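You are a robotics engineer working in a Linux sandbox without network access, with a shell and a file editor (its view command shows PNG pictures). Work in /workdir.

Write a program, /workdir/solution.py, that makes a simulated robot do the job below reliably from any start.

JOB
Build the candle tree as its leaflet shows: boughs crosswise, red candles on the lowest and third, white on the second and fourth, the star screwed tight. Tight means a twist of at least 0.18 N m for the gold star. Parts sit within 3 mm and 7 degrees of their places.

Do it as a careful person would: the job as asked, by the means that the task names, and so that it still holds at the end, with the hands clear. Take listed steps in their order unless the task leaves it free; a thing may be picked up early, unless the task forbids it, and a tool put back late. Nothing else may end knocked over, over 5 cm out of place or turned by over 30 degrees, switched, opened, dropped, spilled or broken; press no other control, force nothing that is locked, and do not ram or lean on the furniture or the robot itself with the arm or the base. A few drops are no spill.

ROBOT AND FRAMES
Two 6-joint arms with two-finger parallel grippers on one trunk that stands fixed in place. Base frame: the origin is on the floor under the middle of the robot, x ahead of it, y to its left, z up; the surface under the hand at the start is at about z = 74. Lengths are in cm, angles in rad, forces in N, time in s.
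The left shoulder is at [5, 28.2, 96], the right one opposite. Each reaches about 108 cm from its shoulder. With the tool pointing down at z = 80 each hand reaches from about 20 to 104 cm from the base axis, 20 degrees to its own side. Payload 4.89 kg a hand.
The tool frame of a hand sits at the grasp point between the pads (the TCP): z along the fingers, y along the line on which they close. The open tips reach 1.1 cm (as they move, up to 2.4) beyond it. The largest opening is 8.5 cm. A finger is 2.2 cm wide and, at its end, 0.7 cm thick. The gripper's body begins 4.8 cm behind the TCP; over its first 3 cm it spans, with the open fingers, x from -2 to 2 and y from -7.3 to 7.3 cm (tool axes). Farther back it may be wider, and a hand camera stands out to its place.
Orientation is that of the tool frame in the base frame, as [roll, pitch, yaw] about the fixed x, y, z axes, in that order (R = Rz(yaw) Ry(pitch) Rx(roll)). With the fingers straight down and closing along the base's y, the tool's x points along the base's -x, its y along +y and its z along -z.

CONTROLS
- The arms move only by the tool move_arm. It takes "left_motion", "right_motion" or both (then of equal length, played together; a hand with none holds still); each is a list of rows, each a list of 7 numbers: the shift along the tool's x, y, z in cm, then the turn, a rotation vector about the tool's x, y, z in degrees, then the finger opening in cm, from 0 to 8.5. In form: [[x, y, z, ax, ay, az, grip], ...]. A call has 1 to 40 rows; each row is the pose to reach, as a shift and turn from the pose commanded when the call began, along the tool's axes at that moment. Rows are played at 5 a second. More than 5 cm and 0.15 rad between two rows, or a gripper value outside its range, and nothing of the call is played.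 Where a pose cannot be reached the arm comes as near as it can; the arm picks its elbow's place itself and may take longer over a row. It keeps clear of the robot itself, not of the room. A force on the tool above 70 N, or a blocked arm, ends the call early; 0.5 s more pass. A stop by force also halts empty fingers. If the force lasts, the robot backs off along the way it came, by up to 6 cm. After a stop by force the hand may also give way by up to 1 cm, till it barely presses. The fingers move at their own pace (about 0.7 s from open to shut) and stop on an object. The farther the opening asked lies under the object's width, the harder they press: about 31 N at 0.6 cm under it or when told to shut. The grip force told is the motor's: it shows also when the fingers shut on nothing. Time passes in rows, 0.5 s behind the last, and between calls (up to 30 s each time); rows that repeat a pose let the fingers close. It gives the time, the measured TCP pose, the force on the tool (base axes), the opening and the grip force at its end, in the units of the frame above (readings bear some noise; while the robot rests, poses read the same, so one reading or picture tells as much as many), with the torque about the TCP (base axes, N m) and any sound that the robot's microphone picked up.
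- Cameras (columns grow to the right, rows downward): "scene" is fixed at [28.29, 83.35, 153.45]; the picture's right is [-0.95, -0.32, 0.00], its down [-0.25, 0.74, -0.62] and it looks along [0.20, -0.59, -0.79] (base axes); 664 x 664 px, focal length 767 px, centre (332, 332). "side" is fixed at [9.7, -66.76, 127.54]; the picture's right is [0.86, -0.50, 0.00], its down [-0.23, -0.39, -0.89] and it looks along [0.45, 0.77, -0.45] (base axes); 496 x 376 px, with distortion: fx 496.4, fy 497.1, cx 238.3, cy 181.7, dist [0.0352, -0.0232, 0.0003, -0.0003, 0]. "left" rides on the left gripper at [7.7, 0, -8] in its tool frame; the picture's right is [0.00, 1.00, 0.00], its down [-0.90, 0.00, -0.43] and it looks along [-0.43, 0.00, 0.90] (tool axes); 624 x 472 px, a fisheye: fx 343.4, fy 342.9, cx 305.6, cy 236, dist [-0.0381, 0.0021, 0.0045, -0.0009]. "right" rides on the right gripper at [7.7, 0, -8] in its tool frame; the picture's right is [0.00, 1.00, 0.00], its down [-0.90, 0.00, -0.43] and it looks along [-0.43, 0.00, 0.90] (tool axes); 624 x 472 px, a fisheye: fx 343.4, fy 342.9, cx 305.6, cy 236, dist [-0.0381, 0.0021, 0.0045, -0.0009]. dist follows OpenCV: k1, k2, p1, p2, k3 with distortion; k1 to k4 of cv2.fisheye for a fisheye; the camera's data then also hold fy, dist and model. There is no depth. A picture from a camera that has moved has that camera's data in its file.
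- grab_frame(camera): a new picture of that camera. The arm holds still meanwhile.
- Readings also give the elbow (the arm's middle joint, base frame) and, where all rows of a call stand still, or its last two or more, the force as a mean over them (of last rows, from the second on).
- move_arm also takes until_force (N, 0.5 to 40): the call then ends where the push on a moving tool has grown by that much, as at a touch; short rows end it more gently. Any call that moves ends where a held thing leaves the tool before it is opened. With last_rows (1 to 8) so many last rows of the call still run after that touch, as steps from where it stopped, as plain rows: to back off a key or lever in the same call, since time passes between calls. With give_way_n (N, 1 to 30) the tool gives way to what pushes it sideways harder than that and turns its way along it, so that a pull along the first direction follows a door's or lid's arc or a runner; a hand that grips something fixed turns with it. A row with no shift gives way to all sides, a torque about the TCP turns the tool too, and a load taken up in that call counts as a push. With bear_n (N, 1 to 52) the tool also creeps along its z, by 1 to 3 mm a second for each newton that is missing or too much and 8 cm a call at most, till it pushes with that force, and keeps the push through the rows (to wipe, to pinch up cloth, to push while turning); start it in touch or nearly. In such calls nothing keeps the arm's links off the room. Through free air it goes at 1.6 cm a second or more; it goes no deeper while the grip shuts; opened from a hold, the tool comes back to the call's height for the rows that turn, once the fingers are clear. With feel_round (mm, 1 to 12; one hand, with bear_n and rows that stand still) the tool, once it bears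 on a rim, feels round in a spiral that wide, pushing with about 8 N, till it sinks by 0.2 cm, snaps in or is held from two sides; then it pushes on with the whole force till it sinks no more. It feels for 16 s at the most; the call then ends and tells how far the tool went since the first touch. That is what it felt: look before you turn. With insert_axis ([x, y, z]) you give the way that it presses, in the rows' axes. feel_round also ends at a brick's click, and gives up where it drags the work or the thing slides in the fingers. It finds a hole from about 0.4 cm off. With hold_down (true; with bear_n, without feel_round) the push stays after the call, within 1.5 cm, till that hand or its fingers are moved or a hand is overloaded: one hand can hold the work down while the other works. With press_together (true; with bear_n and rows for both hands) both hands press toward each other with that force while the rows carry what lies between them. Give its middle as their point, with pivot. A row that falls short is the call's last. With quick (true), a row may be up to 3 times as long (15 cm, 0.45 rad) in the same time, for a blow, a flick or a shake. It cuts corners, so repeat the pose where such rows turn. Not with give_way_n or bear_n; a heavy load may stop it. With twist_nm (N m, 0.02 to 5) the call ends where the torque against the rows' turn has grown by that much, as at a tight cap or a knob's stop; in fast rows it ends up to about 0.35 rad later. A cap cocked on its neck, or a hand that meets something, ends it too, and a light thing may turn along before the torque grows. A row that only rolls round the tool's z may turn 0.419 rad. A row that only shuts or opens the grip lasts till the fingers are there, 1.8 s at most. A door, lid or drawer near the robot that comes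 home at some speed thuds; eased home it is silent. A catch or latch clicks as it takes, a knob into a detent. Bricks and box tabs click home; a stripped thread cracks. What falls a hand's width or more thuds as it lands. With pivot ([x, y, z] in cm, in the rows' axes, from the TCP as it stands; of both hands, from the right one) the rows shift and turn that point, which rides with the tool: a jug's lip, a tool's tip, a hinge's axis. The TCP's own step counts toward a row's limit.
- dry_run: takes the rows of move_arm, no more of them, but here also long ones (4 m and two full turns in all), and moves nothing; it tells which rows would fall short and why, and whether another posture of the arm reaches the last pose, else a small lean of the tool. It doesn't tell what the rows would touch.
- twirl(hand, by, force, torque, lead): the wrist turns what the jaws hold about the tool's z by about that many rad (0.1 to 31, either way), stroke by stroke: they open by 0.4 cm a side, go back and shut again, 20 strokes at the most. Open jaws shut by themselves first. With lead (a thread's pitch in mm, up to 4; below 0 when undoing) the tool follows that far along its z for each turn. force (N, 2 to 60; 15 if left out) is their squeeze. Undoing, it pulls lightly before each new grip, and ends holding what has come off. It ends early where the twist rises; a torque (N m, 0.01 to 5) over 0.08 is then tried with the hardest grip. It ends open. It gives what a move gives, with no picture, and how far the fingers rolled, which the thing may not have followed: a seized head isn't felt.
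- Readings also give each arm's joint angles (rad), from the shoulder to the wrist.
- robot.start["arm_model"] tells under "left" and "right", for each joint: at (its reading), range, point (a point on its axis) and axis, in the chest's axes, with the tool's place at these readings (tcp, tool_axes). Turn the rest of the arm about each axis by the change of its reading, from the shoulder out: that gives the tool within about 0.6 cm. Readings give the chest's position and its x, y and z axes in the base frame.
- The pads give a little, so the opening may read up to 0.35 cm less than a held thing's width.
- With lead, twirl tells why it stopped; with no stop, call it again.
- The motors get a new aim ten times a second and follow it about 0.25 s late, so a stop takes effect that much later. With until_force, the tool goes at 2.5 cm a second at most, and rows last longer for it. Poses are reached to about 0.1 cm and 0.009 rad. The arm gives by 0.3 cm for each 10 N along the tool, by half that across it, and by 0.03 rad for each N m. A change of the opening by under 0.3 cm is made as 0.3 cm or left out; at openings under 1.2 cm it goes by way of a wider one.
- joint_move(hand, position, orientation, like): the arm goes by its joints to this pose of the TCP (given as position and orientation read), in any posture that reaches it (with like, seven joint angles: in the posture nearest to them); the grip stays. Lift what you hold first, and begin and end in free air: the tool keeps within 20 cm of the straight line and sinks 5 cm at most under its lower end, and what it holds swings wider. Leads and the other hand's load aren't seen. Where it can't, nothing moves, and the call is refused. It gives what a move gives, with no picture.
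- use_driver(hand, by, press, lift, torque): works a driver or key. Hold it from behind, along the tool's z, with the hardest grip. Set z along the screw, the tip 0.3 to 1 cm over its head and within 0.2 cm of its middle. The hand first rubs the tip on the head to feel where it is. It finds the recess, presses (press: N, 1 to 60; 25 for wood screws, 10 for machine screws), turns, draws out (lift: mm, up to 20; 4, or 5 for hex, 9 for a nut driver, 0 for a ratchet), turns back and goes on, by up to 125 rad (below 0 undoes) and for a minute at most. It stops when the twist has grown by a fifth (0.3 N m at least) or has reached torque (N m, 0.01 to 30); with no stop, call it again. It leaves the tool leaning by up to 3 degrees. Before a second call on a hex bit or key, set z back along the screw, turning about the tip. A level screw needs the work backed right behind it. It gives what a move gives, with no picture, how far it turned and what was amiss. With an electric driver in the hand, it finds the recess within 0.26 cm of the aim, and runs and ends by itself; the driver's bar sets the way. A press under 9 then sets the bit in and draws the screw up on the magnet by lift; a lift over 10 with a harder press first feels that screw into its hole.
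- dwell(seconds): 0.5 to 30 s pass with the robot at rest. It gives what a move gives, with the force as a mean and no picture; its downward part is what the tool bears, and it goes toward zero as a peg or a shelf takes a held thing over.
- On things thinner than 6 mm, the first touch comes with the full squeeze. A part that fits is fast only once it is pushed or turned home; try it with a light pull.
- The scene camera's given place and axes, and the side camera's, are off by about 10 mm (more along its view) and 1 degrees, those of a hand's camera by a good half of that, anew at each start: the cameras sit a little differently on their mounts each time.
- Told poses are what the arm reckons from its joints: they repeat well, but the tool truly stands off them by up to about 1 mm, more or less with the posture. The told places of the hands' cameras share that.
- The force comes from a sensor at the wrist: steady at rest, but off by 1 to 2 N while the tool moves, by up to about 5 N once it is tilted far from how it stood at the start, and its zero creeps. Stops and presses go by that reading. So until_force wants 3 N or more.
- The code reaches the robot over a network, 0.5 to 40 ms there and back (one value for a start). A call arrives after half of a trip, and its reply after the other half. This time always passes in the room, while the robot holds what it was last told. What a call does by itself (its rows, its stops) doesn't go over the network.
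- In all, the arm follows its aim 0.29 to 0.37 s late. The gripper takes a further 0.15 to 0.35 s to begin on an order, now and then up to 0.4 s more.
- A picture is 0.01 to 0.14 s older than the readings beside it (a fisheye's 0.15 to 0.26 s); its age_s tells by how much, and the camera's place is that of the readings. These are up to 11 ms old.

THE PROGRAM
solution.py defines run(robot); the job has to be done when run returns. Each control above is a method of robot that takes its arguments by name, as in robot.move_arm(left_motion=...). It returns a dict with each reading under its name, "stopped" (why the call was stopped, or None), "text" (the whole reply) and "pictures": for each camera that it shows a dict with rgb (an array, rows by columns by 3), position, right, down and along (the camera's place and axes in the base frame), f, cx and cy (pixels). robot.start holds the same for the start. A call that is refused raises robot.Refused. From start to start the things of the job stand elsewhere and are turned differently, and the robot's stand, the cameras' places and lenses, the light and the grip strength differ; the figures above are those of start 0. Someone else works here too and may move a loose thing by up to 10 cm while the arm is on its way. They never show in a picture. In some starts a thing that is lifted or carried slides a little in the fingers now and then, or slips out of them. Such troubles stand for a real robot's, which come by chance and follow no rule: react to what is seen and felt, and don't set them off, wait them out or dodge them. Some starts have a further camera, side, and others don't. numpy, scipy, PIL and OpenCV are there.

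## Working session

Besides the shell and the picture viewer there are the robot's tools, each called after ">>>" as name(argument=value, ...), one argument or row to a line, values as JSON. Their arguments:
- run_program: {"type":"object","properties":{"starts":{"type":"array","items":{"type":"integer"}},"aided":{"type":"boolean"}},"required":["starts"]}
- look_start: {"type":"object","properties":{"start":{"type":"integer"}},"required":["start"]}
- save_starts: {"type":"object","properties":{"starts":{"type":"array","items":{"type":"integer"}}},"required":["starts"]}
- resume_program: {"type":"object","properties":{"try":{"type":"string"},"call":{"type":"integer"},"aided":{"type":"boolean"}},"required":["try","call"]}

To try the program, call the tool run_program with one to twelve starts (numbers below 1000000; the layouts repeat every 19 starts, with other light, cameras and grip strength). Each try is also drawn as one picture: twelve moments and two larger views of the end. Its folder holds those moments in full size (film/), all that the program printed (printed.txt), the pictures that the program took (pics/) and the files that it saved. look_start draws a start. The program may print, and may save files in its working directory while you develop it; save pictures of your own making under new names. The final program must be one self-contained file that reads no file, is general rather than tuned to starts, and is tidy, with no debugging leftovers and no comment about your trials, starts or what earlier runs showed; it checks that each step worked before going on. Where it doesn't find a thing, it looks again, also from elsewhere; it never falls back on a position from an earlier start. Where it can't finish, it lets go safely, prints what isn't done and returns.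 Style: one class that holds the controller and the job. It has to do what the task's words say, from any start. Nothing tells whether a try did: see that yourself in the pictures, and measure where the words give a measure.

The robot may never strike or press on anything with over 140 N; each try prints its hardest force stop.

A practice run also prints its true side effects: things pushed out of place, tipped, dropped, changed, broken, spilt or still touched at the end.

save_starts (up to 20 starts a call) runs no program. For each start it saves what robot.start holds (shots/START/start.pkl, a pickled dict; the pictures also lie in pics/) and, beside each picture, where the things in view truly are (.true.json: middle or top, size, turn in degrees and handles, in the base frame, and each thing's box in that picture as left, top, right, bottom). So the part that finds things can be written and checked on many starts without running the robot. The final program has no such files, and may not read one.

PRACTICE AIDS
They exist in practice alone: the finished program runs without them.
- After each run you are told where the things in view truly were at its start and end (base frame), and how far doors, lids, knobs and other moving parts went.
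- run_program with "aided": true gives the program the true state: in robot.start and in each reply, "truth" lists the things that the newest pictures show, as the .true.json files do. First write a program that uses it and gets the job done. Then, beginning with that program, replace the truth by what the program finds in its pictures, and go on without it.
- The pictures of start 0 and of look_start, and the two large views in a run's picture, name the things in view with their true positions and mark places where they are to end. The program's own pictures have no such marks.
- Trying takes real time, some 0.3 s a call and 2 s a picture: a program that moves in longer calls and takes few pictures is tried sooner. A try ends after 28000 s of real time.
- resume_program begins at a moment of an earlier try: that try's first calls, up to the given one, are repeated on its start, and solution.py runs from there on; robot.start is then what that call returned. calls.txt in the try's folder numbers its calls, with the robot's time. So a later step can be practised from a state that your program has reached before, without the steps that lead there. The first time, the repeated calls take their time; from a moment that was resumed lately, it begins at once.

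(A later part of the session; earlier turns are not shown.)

```bash
cd /workdir && wc -l src/*.py dev/*.py && cat src/6_job.py
```

```text
   191 src/1_geometry.py
   120 src/2_survey.py
    90 src/3_parts.py
   278 src/4_fit.py
   136 src/5_plan.py
   759 src/6_job.py
    20 dev/_r.py
    10 dev/a1.py
    29 dev/a2.py
     4 dev/a3.py
    41 dev/base.py
     6 dev/build.py
    71 dev/cal0.py
    32 dev/cal1.py
    30 dev/cam.py
    11 dev/col.py
    64 dev/common.py
    13 dev/ed.py
    74 dev/hook.py
    13 dev/meas.py
    14 dev/mont.py
    41 dev/rep.py
    25 dev/resume.py
  1586 dev/sol.py
     7 dev/t1.py
     7 dev/t2.py
    12 dev/t3.py
     7 dev/t4.py
    17 dev/t5.py
    38 dev/t6.py
    18 dev/t7.py
    12 dev/t8.py
     4 dev/v1.py
     8 dev/v2.py
    29 dev/x1.py
     7 dev/x2.py
    13 dev/x3.py
  3837 total
# ---------------------------------------------------------------- the robot at work

NUDGES = np.vstack([np.zeros(3), circle(0.1, 0, count=6), circle(0.2, 0, count=8)])  # to feel for a hole
SCATTER = np.repeat((0.06, 0.3), 3)  # of the poses that an arm reaches
TIGHT = 0.22  # N m; the job asks for at least 0.18


class TreeBuilder:
    """The controller and the job. A step that goes amiss raises RuntimeError and is then tried again."""

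    def __init__(self, robot):
        self.robot = robot
        self.reading = robot.start
        chest = shift(*self.reading["chest position"]) @ shift(z=-TABLE)
        chest[:3, :3] = np.transpose(self.reading["chest axes"])
        self.arms = {hand: arm_geometry(robot.start["arm_model"][hand], chest) for hand in HANDS}
        self.table = dict.fromkeys(HANDS, TABLE)
        self.mount = dict.fromkeys(HANDS, shift())
        self.tint = dict.fromkeys(HANDS)
        self.held = dict.fromkeys(HANDS)
        self.aim = {hand: self.pose(hand) for hand in HANDS}
        self.opening = {hand: min(8.5, self.width(hand)) for hand in HANDS}
        self.relief = np.full(PLAN, -1, np.float32)
        self.clutter = np.full(PLAN, -99, np.float32)
        self.doubt = np.zeros(PLAN, int)
        self.stand = make_stand()
        self.tree = [self.stand]
        self.post_measured = False
        self.loose = ([make_bough(length, candles) for length, candles in LEAFLET] + [make_star()]
                      + [make_candle(candles) for _, candles in LEAFLET * 2 if candles]
                      + [make_bead() for _ in LEAFLET])

    # ---- moving

    def pose(self, hand):
        pose = shift(*self.reading[hand + "_position"]) @ shift(z=-self.table[hand])
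        pose[:3, :3] = Rotation.from_euler("xyz", self.reading[hand + "_orientation"]).as_matrix()
        return pose

    def force(self, hand):
        return np.array(self.reading[hand + "_ft_force"])

    def width(self, hand):
        return self.reading[hand + "_width"]

    def twist(self, hand):
        return self.reading[hand + "_ft_torque"][2]

    def path(self, hand, goals, step, step_angle):
        poses = [self.aim[hand]]
        for goal in goals:
            poses += between(self.arms[hand], poses[-1], goal, step, step_angle)
        return poses[1:]

    def rows(self, hand, poses):
        rows, spin = [], np.zeros(3)
        for pose in poses:
            row = as_vector(inv(self.aim[hand]) @ pose)
            spin = min((row[3:] + whole * unit(row[3:]) for whole in (0, -360)), key=lambda way: norm(way - spin))
            rows.append(np.r_[row[:3], spin, self.opening[hand]].tolist())
        return rows

    def move(self, hand, *goals, opening=None, step=4.0, step_angle=7.5, free=False, **options):
        """Moves through the goals. False if the arm stopped short of the last.

        Rows count from the commanded pose, the aim. As the arm gives under load, a reading
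        corrects the aim only in free air and after a stop."""
        if opening is not None:
            self.opening[hand] = opening
        poses = self.path(hand, goals, step, step_angle)
        while poses:
            rows = list(itertools.takewhile(lambda row: norm(row[3:6]) < 200, self.rows(hand, poses[:40])))
            self.reading = self.robot.move_arm(**{hand + "_motion": rows}, **options)
            self.aim[hand], poses = poses[len(rows) - 1], poses[len(rows):]
            error = as_vector(inv(self.aim[hand]) @ self.pose(hand))
            DBG("move", self, hand, self.aim[hand], error, options)
            stopped = self.reading["stopped"] or norm(error[:3]) > 1 or norm(error[3:]) > 4
            if free or stopped:
                self.aim[hand] = self.aim[hand] @ motion(error - 0.75 * np.clip(error, -SCATTER, SCATTER))
            self.check_grip(hand)
            if stopped:
                return False
        return True

    def go(self, hand, *goals, **options):
        if not self.move(hand, *goals, free=True, **options):
            raise RuntimeError(f"the {hand} hand was stopped on its way")

    def set_fingers(self, hand, opening):
        self.move(hand, self.aim[hand], self.aim[hand], opening=opening)

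    def check_grip(self, hand):
        held = self.held[hand]
        if held and (self.width(hand) < held.width / 2 or "left the tool" in str(self.reading["stopped"])):
            self.held[hand] = None
            held.part.last_seen = self.pose(hand) @ held.inner
            raise RuntimeError(f"the {held.part.name} slipped out of the fingers")

    def reachable(self, hand, *goals):
        try:
            reply = self.robot.dry_run(**{hand + "_motion": self.rows(hand, self.path(hand, goals, 30, 45))})
        except self.robot.Refused:
            return False
        DBG("dry", reply["text"])
        return "every row is in reach" in reply["text"]

    def things(self, without=None):
        return [part for part in self.tree + self.loose if part.pose is not None and part is not without]

    def maps(self, without=None):
        return obstacle_maps(self.clutter, self.things(without))

    def roomy(self, hand, tool, maps, margin):
        """Whether the hand, with what it holds, keeps this margin from everything."""
        width, held = round(self.width(hand)), self.held[hand]
        points = np.vstack(hand_points(width) + ((apply(held.inner, held.part.skin[::5]),) if held else ()))
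        return hazard(self.arms[hand], tool, width, maps) < np.inf and gap(maps, apply(tool, points), 0.8) >= margin

    def travel(self, hand, goal, opening=None):
        """Goes up, across and down to the goal. An empty hand crosses above the height of the post."""
        maps, ends = self.maps(), (self.aim[hand], goal)
        lowest = 0 if self.held[hand] or apart(*ends) < 8 else STUD_TOP + 5
        for height in np.arange(max(lowest, min(end[2, 3] for end in ends)), 48, 2.5):
            corners = [raised(self.arms[hand], end, height) for end in ends]
            if all(self.roomy(hand, tool, maps, 2.0) for tool in between(self.arms[hand], *corners, 2, 8)):
                return self.go(hand, *corners, goal, opening=opening, step=3.0 if self.held[hand] else 4.5)
        raise RuntimeError(f"there is no free way for the {hand} hand")

    def park(self, hand):
        place = shift(44, 7 + 55 * SIDE[hand], 38) @ pointing()
        if norm(as_vector(inv(place) @ self.aim[hand])) > 2:
            self.travel(hand, place)

    def lookout(self, hand, tool, rise):
        """A pose above the given one, moved on if there is room, so that the camera looks down on the spot."""
        maps, ahead = self.maps(), -unit(tool[:2, 0])
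        poses = [shift(*(ahead * forward), rise) @ tool for forward in (0, 1.5, 3, 4.5, 6)]
        return (poses[:1] + list(itertools.takewhile(lambda pose: self.roomy(hand, pose, maps, 1.25), poses[1:])))[-1]

    # ---- looking

    def look(self, hand):
        self.reading = self.robot.dwell(seconds=0.5)
        self.check_grip(hand)
        picture = self.robot.grab_frame(camera=hand)["pictures"][hand]
        view = make_view(picture, hand, self.pose(hand), self.width(hand))
        view.told = shift(z=-self.table[hand]) @ view.told
        view.tint = self.tint[hand]
        view.loads = [placed(held.part, self.pose(side) @ held.inner) for side, held in self.held.items() if held]
        set_mount(view, self.mount[hand])
        DBG("look", self, view)
        return view

    def overview(self, hand, stations):
        """Pictures from high above the table; a station is the camera's x and y and the hand's yaw and tilt."""
        self.park(OTHER[hand])
        views = []
        for x, y, yaw, tilt in stations:
            tool = shift(x, y, 42) @ pointing(yaw, tilt) @ shift(*-CAMERA)
            if self.roomy(hand, tool, self.maps(), 2.0):
                self.travel(hand, tool, opening=0)
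                views.append(self.look(hand))
        return views

    def sweep(self, hand, offset=0):
        """An overview of this hand's half of the table."""
        side = SIDE[hand]
        rows = ((39, (49, 35, 21, 7), 0, 10), (52, (1, 14, 28, 42), 85, 12), (65, (49, 35, 21, 7), -60, 0))
        return self.overview(hand, [(x + offset, 13 + side * (y + offset), side * yaw, tilt - 18 * (k == 2))
                                    for x, ys, yaw, tilt in rows for k, y in enumerate(ys)])

    def prepare(self):
        """Surveys the table with both hands and calibrates their cameras on it."""
        for hand in HANDS:
            self.go(hand, at_height(self.aim[hand], 38), opening=0)
        everything = []
        for hand in HANDS:
            views = []
            for offset in (0, -5):
                views += self.sweep(hand, offset)
                self.tint[hand] = table_tint(views)
                for view in views:
                    view.tint = self.tint[hand]
                result = calibrate(views)
                if result:
                    break
            else:
                raise RuntimeError(f"the {hand} camera could not be calibrated")
            self.mount[hand], rise = result
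            self.table[hand] += rise
            self.aim[hand] = shift(z=-rise) @ self.aim[hand]
            DBG("cal", hand, as_vector(self.mount[hand]), rise)
            for view in views:
                view.told, view.tool = shift(z=-rise) @ view.told, shift(z=-rise) @ view.tool
                set_mount(view, self.mount[hand])
            everything += views
        self.take_stock(everything)

    def take_stock(self, views):
        """Brings the places of the parts and the map of all other things up to date."""
        scene = read_scene(views)
        scene.low &= self.doubt < 2
        if self.stand.pose is not None and not self.post_measured:
            whole = joined(self.tree)
            detect([whole], [], scene)
            self.follow_tree(shift(*(whole.pose - self.stand.pose)[:2, 3]) @ self.stand.pose)
        for part in self.loose:
            if part.pose is not None and scene.measured[cells(middle(part))] >= 0:
                result = measure_loose(part, part.pose, nearest_views(views, middle(part), 4), self.things(part))
                part.pose, part.last_seen = (result.pose, None) if believable(part, result, True) else (None, part.pose)
        detect(self.missing(), self.things(), scene)

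        measured = scene.measured.copy()
        racked = [part for part in self.things() if part.kind == "candle" and abs(part.pose[2, 3] - RACK_FLOOR) < 0.03]
        measured[cv2.dilate(top_map(self.things()), disc(1.5)) > 0] = 0
        measured[cv2.dilate(top_map(racked), disc(1.75)) > 0] = 2
        measured[cv2.dilate(top_map(self.tree[1:]), disc(5)) > 0] = -1
        self.relief = np.where(measured >= 0, measured, self.relief)
        heights = cv2.morphologyEx(filled(self.relief), cv2.MORPH_OPEN, disc(0.75))
        self.clutter = np.where(heights > 1.2, heights, -99).astype(np.float32)
        DBG("stock", self, scene)

    def missing(self):
        return [part for part in self.tree + self.loose
                if part.pose is None and not any(held and held.part is part for held in self.held.values())]

    def look_round(self, place):
        """An overview of the surroundings of a place, taken with a free hand."""
        x, y = np.clip(place[0, 3] - 4, 42, 66), np.clip(place[1, 3], -35, 60)
        hand = max((hand for hand in HANDS if not self.held[hand]), key=lambda hand: SIDE[hand] * (y - 5))
        spots = [(x, y), *(circle(10, 0, count=6)[:, :2] + (x, y))]
        return self.overview(hand, [(*spot, 0, np.clip(spot[0] - place[0, 3] + 12, -5, 25)) for spot in spots])

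    def search(self, name):
        """Looks for lost parts where they were last seen, and for the part of this name all over the table."""
        for part in self.missing():
            if part.pose is None and part.last_seen is not None:
                views, part.last_seen = self.look_round(part.last_seen), None
                if not (part.host and self.confirm(part, views)):
                    self.take_stock(views)
        for offset in (4, -4):
            wanted = [part for part in self.loose if part.name == name]
            if self.stand.pose is None or 0 < len(wanted) == sum(part.name == name for part in self.missing()):
                self.take_stock([view for hand in HANDS if not self.held[hand] for view in self.sweep(hand, offset)])

    def locate(self, part, views):
        """Measures a loose part from close by. A spot that disappoints twice is left out of later searches."""
        result = measure_loose(part, part.pose, views, self.things(part))
        newest = fit(part, result.pose, views[-1:], (0.1, 0.1, 0.1, 1, 1, 1), self.things(part))
        DBG("locate", part.name, round(result.score, 2), round(result.marks, 2), round(newest.score, 2))
        if not (believable(part, result, expected=True) and newest.score > 0.3):
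            self.doubt += cv2.dilate(top_map([part]), disc(1)) > 0
            part.pose, part.last_seen = None, part.pose
            raise RuntimeError(f"the {part.name} is not where it was")
        part.pose = result.pose

    def follow_tree(self, pose):
        change = pose @ inv(self.stand.pose)
        for part in self.tree:
            part.pose = change @ part.pose

    def locate_tree(self, views):
        result = fit(joined(self.tree), self.stand.pose, views, (0.3, 0.3, 0.005, 0.01, 0.01, 0.01))
        DBG("tree", self, result)
        if not believable(self.stand, result, expected=True):
            self.post_measured = False
            self.take_stock(self.look_round(self.stand.pose))
            raise RuntimeError("the stand is not where it was")
        self.follow_tree(shift(*result.pose[:2, 3]) @ turn(z=bearing(result.pose[:, 0])))

    def measure_post(self):
        """Finds how the square post is turned, from right above: by its outline, or by the top bough on it."""
        maps = self.maps()
        options = [(hazard(self.arms[hand], tool, 4, maps) + abs(yaw) / 200, hand, tool)
                   for hand in HANDS if not self.held[hand] for yaw in range(-150, 151, 30)
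                   for tool in [shift(*self.stand.pose[:2, 3], STUD_TOP + 13) @ pointing(yaw) @ shift(*-CAMERA)]]
        _, hand, tool = min(options, key=lambda option: option[0])
< truncated lines 317-506 >
....min()) @ pose
        spots = [spot for spot in grid(3.0).reshape(-1, 3) if room[cells(spot)] > 3.5]
        for spot in sorted(spots, key=lambda spot: norm(spot - centre) - 4 * min(room[cells(spot)], 8)):
            for yaw in (0, 45, -45, 90, -90):
                goal = placed(part, shift(*spot) @ turn(z=yaw) @ centred)
                points = apply(goal.pose, part.skin)[:, :2]
                if room[cells(points)].min() > 2.2 and norm(points - self.stand.pose[:2, 3], axis=1).min() > 19:
                    yield goal

    def set_aside(self, part, seat=None):
        """Moves a part to where it is easy to take, and to bring to the seat if one is given. False if it can't."""
        maps, plans = self.maps(part), []
        options = self.pick_options(part, "shift", maps)
        for goal in self.resting_places(part, part.pose, maps) if options else ():
            for option in options[:8]:
                tool = goal.pose @ inv(part.pose) @ option.pose @ option.grasp.tool
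                if hazard(self.arms[option.hand], tool, option.grasp.opening, maps) < 1:
                    plans.append(Record(**vars(option), tools=[option.pose @ option.grasp.tool, tool]))
            if plans and self.graspable(goal, maps) and (seat is None or lying(part) or self.mount_plans(goal, seat, maps)):
                plan = self.first_reachable(plans)
                if plan:
                    DBG("aside", part.name, middle(goal), round(plan.cost, 2))
                    self.pick(plan)
                    self.set_down(plan.hand, plan.tools[1])
                    return True
            plans = []
        return False

    def set_down(self, hand, tool):
        """Takes what the hand holds to a place on the table, lowers it till it touches and lets go."""
        held = self.held[hand]
        self.travel(hand, shift(z=4) @ tool)
        drop = apply(self.aim[hand] @ held.inner, held.part.skin)[:, 2].min()
        if self.move(hand, shift(z=0.6 - drop) @ self.aim[hand], step=0.4, until_force=5):
            self.move(hand, shift(z=-0.8) @ self.aim[hand], step=0.1, until_force=3)
        self.release(hand)
        self.rise(hand)

    def make_way(self, plan):
        """Sets aside a loose part that the tree would cover or hem in after this plan. False if there is none."""
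        tree = self.tree + [placed(plan.part, plan.goal)]
        later, roof = obstacle_maps(self.clutter, tree), cv2.dilate(top_map(tree[1:]), disc(0.75))
        near = [part for part in self.loose
                if part is not plan.part and part.pose is not None and apart(part.pose, self.stand.pose) < 28]
        return any(self.set_aside(part) for part in near
                   if roof[cells(apply(part.pose, part.skin))].max() > 0 or not self.graspable(part, later))

    # ---- building

    def thread(self, hand):
        """Guides the held bough or bead down the post till it rests."""
        held, part = self.held[hand], self.held[hand].part
        floor, offset = part.seat[2, 3], np.zeros(2)

        def tool(height):
            return shift(*offset) @ at_height(self.stand.pose @ part.seat, height) @ inv(held.inner)

        aside = 5.0 * (part.kind == "bough")  # right above the post, a bough would hide the stand
        self.travel(hand, min((tool(STUD_TOP + 2.5) @ shift(y=side * aside) for side in (-1, 1)),
                              key=lambda pose: posture(self.arms[hand], pose).strain))
        view = self.look(hand)
        self.check_held(hand, view)
        self.locate_tree([view])
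        self.go(hand, tool(STUD_TOP + 2.5), tool(STUD_TOP + 0.8), step=1.5)
        free, snags = self.force(hand), 0
        stages = [height for height in (POST_TOP - 1.2, POST_TOP - 2.5, 14, 8) if height > floor + 1] + [floor + 0.6]
        while stages:
            went = self.move(hand, tool(stages[0]), until_force=10, step=0.25 if stages[0] > 18 or snags else 0.5)
            push, height = self.force(hand) - free, (self.pose(hand) @ held.inner)[2, 3]
            DBG("thread", went, round(height, 2), push, offset)
            if norm(push[:2]) > 1.2:
                offset += min(0.03 * norm(push[:2]), 0.1) * unit(push[:2])
            if went:
                stages.pop(0)
                continue
            snags += 1
            if snags == 5:
                break
            if part.kind == "bough" and height > POST_TOP - 1.2:
                self.stand.pose = self.stand.pose @ turn(z=(-1) ** snags * 4 * snags)
            self.go(hand, tool(height + 0.6), step=0.3)
        touched = not stages and not self.move(hand, tool(floor - 0.7), step=0.1, until_force=5)
        DBG("seated", touched, round((self.pose(hand) @ held.inner)[2, 3] - floor, 2), self.force(hand) - free)
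        if not touched:
            self.post_measured = False
            self.go(hand, tool(STUD_TOP + 2.5), step=0.5)
            self.put_away(hand)  # it may have swivelled in the fingers
            raise RuntimeError(f"the {part.name} does not go down the post")

    def plant(self, hand):
        """Sets the held candle into its cup. Where it catches on the rim, the bough dips and shows that."""
        held, part = self.held[hand], self.held[hand].part

        def tool(rise):
            return shift(*(part.host.pose @ part.seat)[:3, 3]) @ shift(z=rise) @ upright @ inv(held.inner)

        upright = turn(z=bearing((part.host.pose @ part.seat)[:, 0]))
        self.travel(hand, self.lookout(hand, tool(0), 5))
        views = [self.look(hand)]
        self.locate_tree(views)
        self.locate_bough(part.host, views)
        self.go(hand, tool(5), tool(2.4), step=1.5)
        views.append(self.look(hand))
        self.check_held(hand, views[-1])
        self.locate_bough(part.host, views)
        above, below = tool(1.3), tool(0.15)
        for nudge in NUDGES[:7]:
            self.go(hand, shift(*nudge) @ above, step=0.5)
            self.move(hand, shift(*nudge) @ below, step=0.15, until_force=5)
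            self.locate_bough(part.host, [self.look(hand)])
            error = inv(part.host.pose @ part.seat) @ self.pose(hand) @ held.inner
            DBG("planted", self, hand, nudge, as_vector(error))
            if error[2, 3] < 0.55:
                return
            self.go(hand, shift(*nudge) @ above, step=0.3)
        raise RuntimeError(f"the {part.name} does not go into its cup")

    def locate_bough(self, bough, views):
        """Measures a bough on the tree, where it has some play to swing and to see-saw."""
        result = fit(bough, bough.pose, views, (0.1, 0.1, 0.1, 1, 3, 3), self.things(bough))
        DBG("bough", as_vector(inv(bough.pose) @ result.pose), round(result.score, 2), round(result.marks, 2))
        if result.score < 0.4:
            raise RuntimeError(f"the {bough.name} does not show on the tree")
        for part in self.tree:
            if part.host is bough:
                part.pose = result.pose @ inv(bough.pose) @ part.pose
        bough.pose = result.pose

    def crown(self, hand):
        """Sets the held star on the stud, on which it sinks till the thread begins."""
        held = self.held[hand]

        def tool(height):
            return at_height(self.stand.pose @ held.part.seat, height) @ inv(held.inner)

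        self.travel(hand, self.lookout(hand, tool(STUD_TOP), 3))
        views = [self.look(hand)]
        self.locate_tree(views)
        self.go(hand, tool(STUD_TOP + 3))
        views.append(self.look(hand))
        self.check_held(hand, views[-1])
        self.locate_tree(views)
        for nudge in NUDGES:
            above = shift(*nudge) @ tool(STUD_TOP + 0.4)
            self.go(hand, above, step=0.5)
            touched = not self.move(hand, shift(*nudge) @ tool(POST_TOP - 0.1), step=0.1, until_force=4)
            DBG("star down", touched, nudge, (self.pose(hand) @ held.inner)[2, 3], self.force(hand))
            if touched and (self.pose(hand) @ held.inner)[2, 3] < STUD_TOP - 0.7:
                return
            self.go(hand, above, step=0.5)
        raise RuntimeError("the star does not go onto the stud")

    def tighten(self):
        """Turns the star clockwise, half a turn at a time, till the wrist feels that it is tight."""
        star = self.tree[-1]
        grasp, maps, offset = grasps(star, "mount")[0], self.maps(star), np.zeros(2)

        def tool(yaw):
            return shift(*(self.stand.pose[:2, 3] + offset), star.pose[2, 3]) @ turn(z=yaw) @ grasp.tool

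        def cost(hand, yaw):
            worst = max(hazard(self.arms[hand], tool(yaw + angle), 8, maps) for angle in range(-15, 196, 15))
            return worst + apart(self.aim[hand], star.pose) / 20 + abs(bearing(-tool(yaw + 90)[:, 0])) / 500

        hand, last = min(itertools.product(HANDS, range(0, 360, 15)), key=lambda option: cost(*option))
        self.park(OTHER[hand])
        self.travel(hand, shift(z=6) @ tool(last + 90), opening=8)
        views = [self.look(hand)]
        self.locate_tree(views)
        fits = [fit(star, star.pose @ turn(z=yaw), views, (0.1, 0.1, 0.2, 1, 1, 10)) for yaw in range(0, 180, 15)]
        yaw = bearing(max(fits, key=lambda result: result.score).pose[:, 0])
        DBG("staryaw", yaw, bearing(star.pose[:, 0]), [round(result.score, 2) for result in fits])
        for stroke in range(20):
            first = tool(last + 10 + (yaw - last - 10) % 180)
            self.go(hand, at_height(first, self.aim[hand][2, 3]), step_angle=15)
            self.descend(hand, first)
            self.set_fingers(hand, 0)
            if abs(self.width(hand) - grasp.width) < 0.4:
                self.move(hand, tool(last), step_angle=6, bear_n=7, twist_nm=TIGHT - 0.02)
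            push, twist = self.force(hand), self.twist(hand)
            DBG("stroke", stroke, self.pose(hand)[:3, 3], bearing(self.pose(hand)[:, 0]), push, twist, self.reading["stopped"])
            yaw, gripped = bearing((self.pose(hand) @ inv(grasp.tool))[:, 0]), abs(self.width(hand) - grasp.width) < 0.4
            self.set_fingers(hand, 8)
            offset += 0.015 * np.clip(push - self.force(hand), -4, 4)[:2]
            DBG("  twist", self.twist(hand) - twist, offset, self)
            tight = self.twist(hand) - twist >= TIGHT
            if tight or not gripped:
                break
        star.pose = shift(*star.pose[:3, 3]) @ turn(z=yaw)
        self.rise(hand, 6)
        if not (gripped and tight):
            raise RuntimeError("the star is not tight")
        return True

    def sits(self, part, views):
        """Whether the pictures show a part in its seat."""
        views = nearest_views(views, (part.host.pose @ part.seat)[:3, 3], 7) or views
        if part.host is not self.stand:
            self.locate_bough(part.host, views)
        goal = part.host.pose @ part.seat
        floor = goal[2, 3] + (1.2 if part.kind == "candle" else -1)
        result = fit(part, goal, views, (0.1, 0.1, 0.4, 3, 3, 3), self.things(part), floor=floor)
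        error = inv(goal) @ result.pose
        DBG("sits", part.name, as_vector(error), round(result.score, 2), round(result.marks, 2))
        return result.score > 0.5 and norm(error[:3, 3]) < 0.35 and lean(error) < 6

    def confirm(self, part, views):
        """Counts a part as mounted if it sits in its seat, and as lost if not. The star is judged by touch."""
        if views and not self.sits(part, views):
            part.pose, part.last_seen = None, part.pose
            return False
        if views:
            part.pose = part.host.pose @ part.seat
        self.loose = [other for other in self.loose if other is not part]
        self.tree.append(part)
        DBG("added", self, part)
        return True

    def add(self, name, host, seat):
        """Works toward getting a part of this name into a seat, given in the frame of the part that carries it.

        Gives the part once it is there."""
        count = len(self.tree)
        self.search(name)
        if len(self.tree) > count:
            return self.tree[-1]
        if self.stand.pose is None:
            raise RuntimeError("no stand was found")
        if not self.post_measured:
            self.measure_post()
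        if not any(self.held.values()):
            self.fetch(name, host.pose @ seat)
        for hand, held in self.held.items():
            if held:
                self.park(OTHER[hand])
                part = held.part
                options = self.seat_options(hand, part, host.pose @ seat, inv(held.inner), held.width, self.maps())
                if part.name != name or not options:
                    return self.put_away(hand)
                part.host, part.seat = host, seat @ options[0][1]
                {"candle": self.plant, "star": self.crown}.get(part.kind, self.thread)(hand)
                self.release(hand)
                self.rise(hand)
                if self.confirm(part, [] if part.kind == "star" else [self.look(hand)]):
                    return part
        return None

    def put_away(self, hand):
        """Lays what the hand holds on a bare spot."""
        held, maps = self.held[hand], self.maps()
        for goal in self.resting_places(held.part, self.aim[hand] @ held.inner, maps):
            if hazard(self.arms[hand], goal.pose @ inv(held.inner), held.width + 1.2, maps) < 1:
                return self.set_down(hand, goal.pose @ inv(held.inner))
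        raise RuntimeError(f"there is no place to lay the {held.part.name} down")

    def persist(self, step, *details):
        """Repeats a step till it gives a result, or till there have been too many setbacks."""
        setbacks = 0
        for _ in range(24):
            try:
                result = step(*details)
                if result:
                    return result
            except (RuntimeError, self.robot.Refused) as setback:
                setbacks += 1
                if setbacks == 7:
                    raise
                print(f"Trying again: {setback}.")
        raise RuntimeError("the work makes no headway")

    def build(self):
        self.prepare()
        seat = shift(z=BASE_TOP)
        for length, candles in LEAFLET:
            bough = self.persist(self.add, f"{length} cm bough", self.stand, seat)
            seat = bough.seat @ shift(z=BOUGH_HEIGHT)
            self.persist(self.add, "bead", self.stand, seat)
            for end in (-1, 1) if candles else ():
                self.persist(self.add, candles + " candle", bough, shift(end * (length / 2 - CUP_INSET), 0, CUP_FLOOR))
            seat = seat @ shift(z=BEAD_HEIGHT) @ turn(z=90)
        self.persist(self.add, "star", self.stand, seat)
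        self.persist(self.tighten)
        views = self.look_round(self.stand.pose)
        self.locate_tree(views)
        for part in self.tree[1:]:
            if not self.sits(part, views):
                print(f"The {part.name} does not seem to sit in its place.")
        for hand in HANDS:
            self.park(hand)


def run(robot):
    TreeBuilder(robot).build()
```

```bash
cd /workdir && sed -n 310,510p src/6_job.py
```

```text
        return sorted(options, key=lambda option: option.cost)

    def first_reachable(self, plans):
        """The cheapest plan whose poses, and those above them, the robot confirms that it can reach."""
        for plan in sorted(plans, key=lambda plan: plan.cost)[:12]:
            self.park(OTHER[plan.hand])
            tools = [self.aim[plan.hand]] + plan.tools
            stops = [raised(self.arms[plan.hand], tool, height) for tool in tools for height in (30, 0, 30)]
            if self.reachable(plan.hand, *stops[2:]):
                return plan
            DBG("unreachable", plan.hand, [t[:3, 3] for t in plan.tools])
        return None

    def pick(self, plan):
        hand, part, grasp = plan.hand, plan.part, plan.grasp
        part.pose = plan.pose
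        self.travel(hand, self.lookout(hand, part.pose @ grasp.tool, 10), opening=grasp.opening)
        views = [self.look(hand)]
        self.locate(part, views)
        self.go(hand, shift(z=10) @ part.pose @ grasp.tool)
        self.descend(hand, shift(z=4) @ part.pose @ grasp.tool)
        views.append(self.look(hand))
        self.locate(part, views)
        self.descend(hand, shift(z=3) @ part.pose @ grasp.tool, part.pose @ grasp.tool)
        self.close(hand, part, grasp)
        roof = cv2.dilate(top_map(self.tree[1:]), disc(0.5))
        points = apply(self.aim[hand] @ self.held[hand].inner, part.skin)
        outward, drawn = unit((self.aim[hand] - self.stand.pose)[:3, 3] * (1, 1, 0)), np.array([0, 0, 0.3])
        while (roof[cells(points + drawn)] > points[:, 2].max()).any():
            drawn += 0.5 * outward
        self.move(hand, *(shift(*drawn) @ shift(z=z) @ self.aim[hand] for z in (0, 3)), step=0.5, until_force=15)

    def descend(self, hand, *goals):
        """Goes down with a light touch. If something is in the way, backs off and looks at the place again."""
        start = self.aim[hand]
        if not self.move(hand, *goals, step=0.5, until_force=5) and norm((self.aim[hand] - goals[-1])[:3, 3]) > 0.3:
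            self.go(hand, at_height(self.aim[hand], start[2, 3] + 3), step=1)
            self.take_stock(self.look_round(goals[-1]))
            raise RuntimeError(f"something is in the way of the {hand} hand")

    def close(self, hand, part, grasp):
        self.set_fingers(hand, 0)
        if abs(self.width(hand) - grasp.width + 0.1) > 0.4:
            self.set_fingers(hand, grasp.opening)
            part.pose, part.last_seen = None, part.pose
            raise RuntimeError(f"the fingers missed the {part.name}")
        slip = (inv(self.pose(hand)) @ part.pose @ grasp.tool)[:3, 3]
        self.held[hand] = Record(part=part, width=grasp.width, inner=shift(slip[0], 0, slip[2]) @ inv(grasp.tool))
        DBG("closed", self, hand, part)
        part.pose = None

    def release(self, hand, room=1.2):
        held, self.held[hand] = self.held[hand], None
        held.part.pose = self.pose(hand) @ held.inner
        self.set_fingers(hand, held.width + room)

    def rise(self, hand, height=4):
        self.go(hand, shift(z=height) @ self.aim[hand], step=1)

    def seat_options(self, hand, part, seat, tool, width, maps):
        """The turns of a part in its seat at which the hand, holding it so, has room, cheapest first."""
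        changes = [change for change in twins(part) if lean(change) < 1]
        if len(self.tree) == 1:
            changes += [change @ turn(z=90) for change in changes]
        options, grasp = [], Record(tool=tool, opening=width + 1.2)
        for cost, pose in grasp_options(self.arms[hand], part, seat, grasp, maps, changes):
            change = inv(seat) @ pose
            if part.kind == "bough":
                room = gap(maps, apply(pose, part.skin[abs(part.skin[:, 0]) > 4.5]) + (0, 0, 0.2), 0)
                cost += 50 if room < 0 else 1 / (room + 0.25)
            elif part.kind == "candle":
                cost += 0.5 * abs((change @ tool)[1, 1])
            options.append((cost, change))
        return sorted(options, key=lambda option: option[0])

    def mount_plans(self, part, seat, maps):
        """The ways to take a loose part that also let the hand put it into the seat."""
        plans, at_seat = [], {}
        for plan in self.pick_options(part, "mount", maps):
            key = (plan.hand, plan.grasp.tool.tobytes())
            if key not in at_seat:
                at_seat[key] = self.seat_options(plan.hand, part, seat, plan.grasp.tool, plan.grasp.width, maps)
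            for cost, change in at_seat[key][:2]:
                tools = [pose @ plan.grasp.tool for pose in (plan.pose, seat @ change)]
                plans.append(Record(**{**vars(plan), "cost": plan.cost + cost}, goal=seat @ change, tools=tools))
        return plans

    def fetch(self, name, seat):
        """Gets a part of this name into a hand, ready for the seat, or else moves a part to make that possible."""
        parts = [part for part in self.loose if part.name == name and part.pose is not None]
        if not parts:
            raise RuntimeError(f"no {name} was found")
        plans = [plan for part in parts for plan in self.mount_plans(part, seat, self.maps(part))]
        for plan in plans:
            plan.cost += 0.3 * min(22, apart(plan.pose, self.stand.pose))  # what lies near the tree goes first
        plan = self.first_reachable(plans)
        DBG("plan", name, len(plans), plan and (plan.hand, round(plan.cost - 6.6, 2), [as_vector(t @ inv(pointing())) for t in plan.tools]))
        if plan:
            if not self.make_way(plan):
                self.pick(plan)
        elif not (lying(parts[0]) and self.pass_over(parts[0]) or self.set_aside(parts[0], seat)):
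            neighbours = [other for other in self.loose if other is not parts[0] and other.pose is not None
                          and min(apart(other.pose, place) for place in (parts[0].pose, seat)) < 14]
            if not any(self.set_aside(other) for other in neighbours):
                raise RuntimeError(f"there is no room to handle the {name}")

    def pass_over(self, part):
        """Picks up a lying part by its foot and gives it to the other hand, which takes it along its axis."""
        plans = self.pick_options(part, "pass", self.maps(part))
        for plan in plans:
            plan.tools = [plan.pose @ plan.grasp.tool]
        plan = self.first_reachable(plans)
        if not plan:
            return False
        giver, taker = plan.hand, OTHER[plan.hand]
        grasp, maps = grasps(placed(part, shift()), "mount")[0], self.maps(part)
        meetings = []
        for x, y, z in itertools.product((46, 52, 58), range(-24, 33, 8), (14, 22, 32)):
            pose = shift(x, y, z) @ turn(z=90 * SIDE[taker]) @ turn(y=45)
            for change in twins(part):
                tools = {giver: pose @ plan.grasp.tool, taker: pose @ change @ grasp.tool}
                if abs((change @ grasp.tool)[0, 1]) > 0.99:
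                    cost = sum(hazard(self.arms[hand], shift(z=-5) @ tool @ shift(z=-back), 5, maps)
                               for hand, tool in tools.items() for back in (0, 10))
                    meetings.append((cost + z / 100 + 5 / (1 + apart(pose, self.stand.pose)), pose, change))
        _, pose, change = min(meetings, key=lambda meeting: meeting[0])
        self.pick(plan)
        self.travel(giver, pose @ plan.grasp.tool)
        self.check_held(giver, self.look(giver))
        pose = self.pose(giver) @ self.held[giver].inner @ change
        self.travel(taker, pose @ grasp.tool @ shift(-3, 0, -10), opening=grasp.opening + 1)
        views = []
        for back in (3.5, 0):
            views.append(self.look(taker))
            self.check_grip(giver)
            result = fit(part, pose, views, (0.2, 0.2, 0.15, 1, 2, 1))
            DBG("pass", as_vector(inv(pose) @ result.pose), result.score)
            pose = result.pose if result.score > 0.35 else pose
            self.go(taker, pose @ grasp.tool @ shift(z=-back), step=0.5, until_force=6)
        self.close(taker, placed(part, pose), grasp)
        self.held[taker].part = part
        self.release(giver)
        part.pose = None
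        self.go(giver, self.aim[giver] @ shift(z=-10), step=1.5)
        self.park(giver)
        return True

    def graspable(self, part, maps):
        """Whether a hand can take the part with ease."""
        return any(cost < 2 for grasp in grasps(part, "pass" if lying(part) else "mount") for hand in HANDS
                   for cost, _ in grasp_options(self.arms[hand], part, part.pose, grasp, maps, twins(part)))

    def resting_places(self, part, pose, maps):
        """Copies of a part on bare spots clear of the tree, the near and roomy ones first."""
        bare = (self.relief >= 0) & (self.relief < 0.75) & (maps[..., 0] < 0)
        room = CELL * ndimage.distance_transform_edt(cv2.medianBlur(bare.astype(np.uint8), 5))
        centre = middle(placed(part, pose))
        centred = shift(*-centre[:2], -apply(pose, part.skin)[:, 2].min()) @ pose
        spots = [spot for spot in grid(3.0).reshape(-1, 3) if room[cells(spot)] > 3.5]
        for spot in sorted(spots, key=lambda spot: norm(spot - centre) - 4 * min(room[cells(spot)], 8)):
            for yaw in (0, 45, -45, 90, -90):
                goal = placed(part, shift(*spot) @ turn(z=yaw) @ centred)
                points = apply(goal.pose, part.skin)[:, :2]
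                if room[cells(points)].min() > 2.2 and norm(points - self.stand.pose[:2, 3], axis=1).min() > 19:
                    yield goal

    def set_aside(self, part, seat=None):
        """Moves a part to where it is easy to take, and to bring to the seat if one is given. False if it can't."""
        maps, plans = self.maps(part), []
        options = self.pick_options(part, "shift", maps)
        for goal in self.resting_places(part, part.pose, maps) if options else ():
            for option in options[:8]:
                tool = goal.pose @ inv(part.pose) @ option.pose @ option.grasp.tool
                if hazard(self.arms[option.hand], tool, option.grasp.opening, maps) < 1:
                    plans.append(Record(**vars(option), tools=[option.pose @ option.grasp.tool, tool]))
            if plans and self.graspable(goal, maps) and (seat is None or lying(part) or self.mount_plans(goal, seat, maps)):
                plan = self.first_reachable(plans)
                if plan:
                    DBG("aside", part.name, middle(goal), round(plan.cost, 2))
                    self.pick(plan)
                    self.set_down(plan.hand, plan.tools[1])
                    return True
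            plans = []
        return False

    def set_down(self, hand, tool):
        """Takes what the hand holds to a place on the table, lowers it till it touches and lets go."""
        held = self.held[hand]
        self.travel(hand, shift(z=4) @ tool)
        drop = apply(self.aim[hand] @ held.inner, held.part.skin)[:, 2].min()
        if self.move(hand, shift(z=0.6 - drop) @ self.aim[hand], step=0.4, until_force=5):
            self.move(hand, shift(z=-0.8) @ self.aim[hand], step=0.1, until_force=3)
        self.release(hand)
        self.rise(hand)

    def make_way(self, plan):
        """Sets aside a loose part that the tree would cover or hem in after this plan. False if there is none."""
        tree = self.tree + [placed(plan.part, plan.goal)]
        later, roof = obstacle_maps(self.clutter, tree), cv2.dilate(top_map(tree[1:]), disc(0.75))
        near = [part for part in self.loose
                if part is not plan.part and part.pose is not None and apart(part.pose, self.stand.pose) < 28]
```

```bash
cd /workdir && sed -i 's/^TIGHT = 0.22/TIGHT = 0.26/' src/6_job.py && python dev/build.py dev && cat dev/hook.py dev/rep.py dev/build.py dev/resume.py dev/ed.py
```

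```text
# ======== development hook ========
import pickle, time, traceback
np.set_printoptions(precision=2, suppress=True, linewidth=220, legacy="1.25")
_L = Record(out=[], views=[], fits=[], t0=time.process_time(), calls=0, job=None)
def _p(*a): _L.out.append(" ".join(f"{x:.2f}" if isinstance(x, (float, np.floating)) else str(x) for x in a))
def _true(job, point, kind=""):
    T = [t for t in job.reading.get("truth", []) if kind in t["name"]]
    if not T: return None
    t = min(T, key=lambda t: norm(np.array(t["centre"]) - (0, 0, 74) - point))
    d = point - t["centre"] + (0, 0, 74)
    return (d, t["yaw"], t["tilt"]) if norm(d) < 3 else None
def _plain(v):
    if isinstance(v, list): return [(p.name, p.pose, p.last_seen, p.host and p.host.name, p.seat) for p in v]
    return v.astype(np.float16) if isinstance(v, np.ndarray) else None if isinstance(v, Record) else v
class _Counted:
    def __init__(self, robot): self._robot = robot
    def __getattr__(self, name):
        thing = getattr(self._robot, name)
        if name in ("start", "Refused"): return thing
        def call(**k):
            _L.calls += 1
            return thing(**k)
        return call
def DBG(tag, *a):
    if tag == "move":
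        job, hand, goal, err, opt = a; r = job.reading; _L.job = job
        heard = [l for l in r["text"].split("\n") if "heard" in l]
        _p("    mv", hand[0], f"t{r['clock']:.0f}", goal[:3, 3], "e", err, "F", r[hand + "_ft_force"], "w", r[hand + "_width"], str(r["stopped"] or "")[:40], *heard)
        if heard: _p("HEARD", *heard)
    elif tag == "look":
        job, v = a; v.number = len(_L.views); v.truth = job.reading.get("truth"); _L.views.append(v); _p("    look", v.number)
    elif tag == "fit":
        part, pose, views, res, others, floor = a
        if len(views) <= 3:
            _L.fits.append((part.name, pose, [v.number for v in views], res, [(o.name, o.pose) for o in others], floor))
            _p("    fit", len(_L.fits) - 1, part.name, [v.number for v in views], as_vector(inv(pose) @ res.pose), res.score, res.marks)
    elif tag in ("cand", "bough"): _p("    " + tag, *a)
    elif tag == "  twist": _p(tag, *a[:2], _true(a[2], middle(a[2].stand), "stand"))
    elif tag == "dry":
        if "in reach" not in a[0]: _p("dry", a[0][:200])
    elif tag == "tree":
        job, r = a; t = _true(job, middle(placed(job.stand, r.pose)), "stand")
        _p("  tree", (r.pose - job.stand.pose)[:2, 3], r.score, "true", t and t[0][:2])
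    elif tag == "stock":
        job, scene = a
        _p("stock", [p.name for p in job.missing()], f"cpu {time.process_time() - _L.t0:.0f}")
        for p in job.things(): _p("    ", p.name, middle(p), round(lean(p.pose)), _true(job, middle(p)))
        f = lambda H: np.where((H < 0)[..., None], 90, cv2.applyColorMap(np.uint8(np.sqrt(np.clip(H, 0, 30) / 30) * 255), cv2.COLORMAP_TURBO))
        cv2.imwrite(f"map{len(_L.views)}.png", np.vstack([f(scene.measured), f(job.maps()[..., 0])]))
    elif tag == "post":
        job, = a; t = _true(job, middle(job.stand), "stand"); _p("post", job.stand.pose[:2, 3], bearing(job.stand.pose[:, 0]), t and (t[0], round(wrap(bearing(job.stand.pose[:, 0]) - t[1], 90), 1)))
    elif tag == "closed":
        job, hand, part = a; _p("closed", part.name, _true(job, middle(part)), job.force(hand), job.reading[hand + "_finger_force"])
    elif tag == "held":
        job, hand, d, res = a; _p("held", d, res.score, "true", _true(job, middle(placed(job.held[hand].part, res.pose))))
    elif tag == "planted":
        job, hand = a[:2]; _p("planted", *a[2:], [t["tilt"] for t in job.reading.get("truth", []) if "bough" in t["name"]])
    elif tag == "added":
        job, part = a; pickle.dump({k: _plain(v) for k, v in vars(job).items() if k not in ("robot", "reading")}, open(f"snap{len(job.tree) - 1}_{_L.calls}.pkl", "wb")); _p("ADDED", part.name, _true(job, middle(part), part.kind), "stand", _true(job, middle(job.stand), "stand"), f"t {job.reading['clock']:.0f} cpu {time.process_time() - _L.t0:.0f}")
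    else: _p(tag, *a)
_run, _print = run, print
def print(*a): _print(*a); _p("PRINT", *a)
def run(robot):
    try: _run(_Counted(robot))
    except Exception: print(traceback.format_exc()[-1500:])
    open("log.txt", "w").write("\n".join(_L.out) + "\n")
    V = []
    for v in _L.views:
        d = {k: x for k, x in vars(v).items() if k not in ("maps", "free", "rgb", "loads")}
        d["jpg"] = cv2.imencode(".jpg", v.rgb, [cv2.IMWRITE_JPEG_QUALITY, 97, cv2.IMWRITE_JPEG_SAMPLING_FACTOR, cv2.IMWRITE_JPEG_SAMPLING_FACTOR_444])[1].tobytes(); d["loads"] = [(o.name, o.pose) for o in v.loads]; V.append(d)
    j = _L.job
    pickle.dump(dict(views=V, fits=_L.fits, relief=j.relief.astype(np.float16), clutter=j.clutter.astype(np.float16), tree=[(p.name, p.pose) for p in j.tree], loose=[(p.name, p.pose) for p in j.loose]), open("dbg.pkl", "wb"))
import sys,glob,re,numpy as np
def nums(l): return [float(x) for x in re.findall(r'-?\d+\.?\d*',l)]
for d in sorted(sum([glob.glob(f'/workdir/runs/{a}*') for a in sys.argv[1:]],[])):
    try: L=open(d+'/log.txt').read().replace('array','').splitlines()
    except OSError: print(d,'no log'); continue
    out=[]; low={}; last=''; n=0; cur=''; tw=[]
    def lo(k,v): low[k]=min(low.get(k,9),v)
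    for l in L:
        w=l.split()
        if not w or ' = ' in l: continue
        if w[0]=='ADDED': n+=1; last=l[l.rfind(' t '):]
        elif w[0]=='plan':
            cur=' '.join(w[1:3]); m=re.search(r"', (-?[\d.]+),",l)
            if not m or float(m.group(1))>3.2: out.append(f'#{n} '+l[:l.find(', [')][:50])
        elif w[0] in('PRINT','aside','HEARD','moved'): out.append(f'#{n} '+l[:110].replace('PRINT Trying again: ','!'))
        elif w[0]=='stock' and not l.startswith('stock []'): out.append(f'#{n} '+l[:80])
        elif w[0]=='dry': out.append(f'#{n} dry')
        elif l.startswith('thread False'): out.append(f'#{n} snag {w[2]}')
        elif w[0]=='thread': lo('push',-np.hypot(*nums(l)[1:3]).round(1))
        elif w[0]=='seated' and abs(nums(l)[0])>0.15: out.append(f'#{n} '+l[:20])
        elif w[0]=='planted' and nums(l)[5]>0.4: out.append(f'#{n} rise {nums(l)[5]}')
        elif w[0]=='locate': lo('loc.'+(w[1] if 'bough' not in l else 'bough'),nums(l)[-3]); lo('newest',nums(l)[-1])
        elif w[0]=='tree':
            x=nums(l); lo('tree',x[2])
            if len(x)>3: lo('treeerr',-np.hypot(*x[3:5]).round(2))
        elif w[0]=='bough': lo('bough',nums(l)[-2])
        elif w[0]=='held':
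            x=nums(l); lo('held',x[6])
            if max(map(abs,x[:3]))>0.2 or max(map(abs,x[3:6]))>2: out.append(f'#{n} slid {x[:6]}')
        elif w[0]=='pass': lo('pass',nums(l)[-1])
        elif w[0]=='sits':
            x=nums(l)[-8:]; lo('sits',x[6])
            if max(map(abs,x[:3]))>0.22 or max(map(abs,x[3:5]))>3 or x[6]<0.6: out.append(f'#{n} '+l[:75])
        elif l.startswith('star down'): out.append(f'star {nums(l)[3]}')
        elif w[0]=='twist': tw.append(nums(l)[0])
    ded=[]
    for o in out:
        if ded and ded[-1][0]==o: ded[-1][1]+=1
        else: ded.append([o,1])
    print('==',d.split('/')[-1],n,last,'twist',len(tw),tw[-3:]); print('  ',' '.join(f'{k}={abs(v)}' for k,v in low.items()))
    print('  ',re.sub(' +',' ','; '.join(o+(f' x{c}' if c>1 else '') for o,c in ded[:30])))
import glob,sys,re
src='\n\n\n'.join(open(f).read().strip('\n') for f in sorted(glob.glob('/workdir/src/*.py')))+'\n'
open('/workdir/dev/sol.py','w').write(src+'\n\ndef DBG(*a): pass\n')
mode=sys.argv[1] if len(sys.argv)>1 else ''
if mode=='dev': open('/workdir/solution.py','w').write(src+open('/workdir/dev/hook.py').read()+''.join(open(f).read() for f in sys.argv[2:]))
if mode=='final': open('/workdir/solution.py','w').write(''.join(l for l in src.splitlines(True) if not l.strip().startswith('DBG(')))
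"""usage: resume.py snapfile [extra.py...]  -> solution.py that goes on from that snapshot"""
import sys,zlib,base64,os
blob=base64.b64encode(zlib.compress(open(sys.argv[1],'rb').read(),9)).decode()
open('/workdir/dev/_r.py','w').write('''
import zlib, base64
_S = pickle.loads(zlib.decompress(base64.b64decode("%s")))
def _prepare(self):
    pool = [self.stand] + self.loose
    for k, v in _S.items():
        if isinstance(v, list):
            parts = []
            for name, pose, seen, host, seat in v:
                p = pool.pop([q.name for q in pool].index(name)); p.pose, p.last_seen, p.host, p.seat = pose, seen, host, seat; parts.append(p)
            setattr(self, k, parts)
        elif isinstance(v, np.ndarray): setattr(self, k, v.astype(getattr(self, k).dtype))
        elif v is not None: setattr(self, k, v)
    for p in self.tree + self.loose: p.host = p.host and [q for q in self.tree if q.name == p.host][0]
    _L.done = list(self.tree[1:]); _L.job = self
    if "_tamper" in globals(): _tamper(self)
    return True
TreeBuilder.prepare = _prepare
_add = TreeBuilder.add
TreeBuilder.add = lambda self, *a: _L.done.pop(0) if _L.done else _add(self, *a)
''' % blob)
os.system('cd /workdir && python dev/build.py dev dev/_r.py '+' '.join(sys.argv[2:]))
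import re
class F:
    def __init__(self,p): self.p='/workdir/src/'+p; self.s=open(self.p).read()
    def sub(self,a,b,cnt=1):
        assert self.s.count(a)>=1, a
        self.s=self.s.replace(a,b,cnt)
    def method(self,name,new):
        m=re.search(r'    def %s\(.*?(?=\n    def |\n    # ----|\n\ndef run)'%name,self.s,re.S); assert m,name
        self.s=self.s[:m.start()]+(new.strip('\n')+'\n' if new else '')+self.s[m.end()+(0 if new else 1):]
    def func(self,name,new):
        m=re.search(r'^def %s\(.*?(?=\n\n(?:def |@|# ---)|\Z)'%name,self.s,re.S|re.M); assert m,name
        self.s=self.s[:m.start()]+new.strip('\n')+'\n'+self.s[m.end():]
    def save(self): open(self.p,'w').write(self.s)
```

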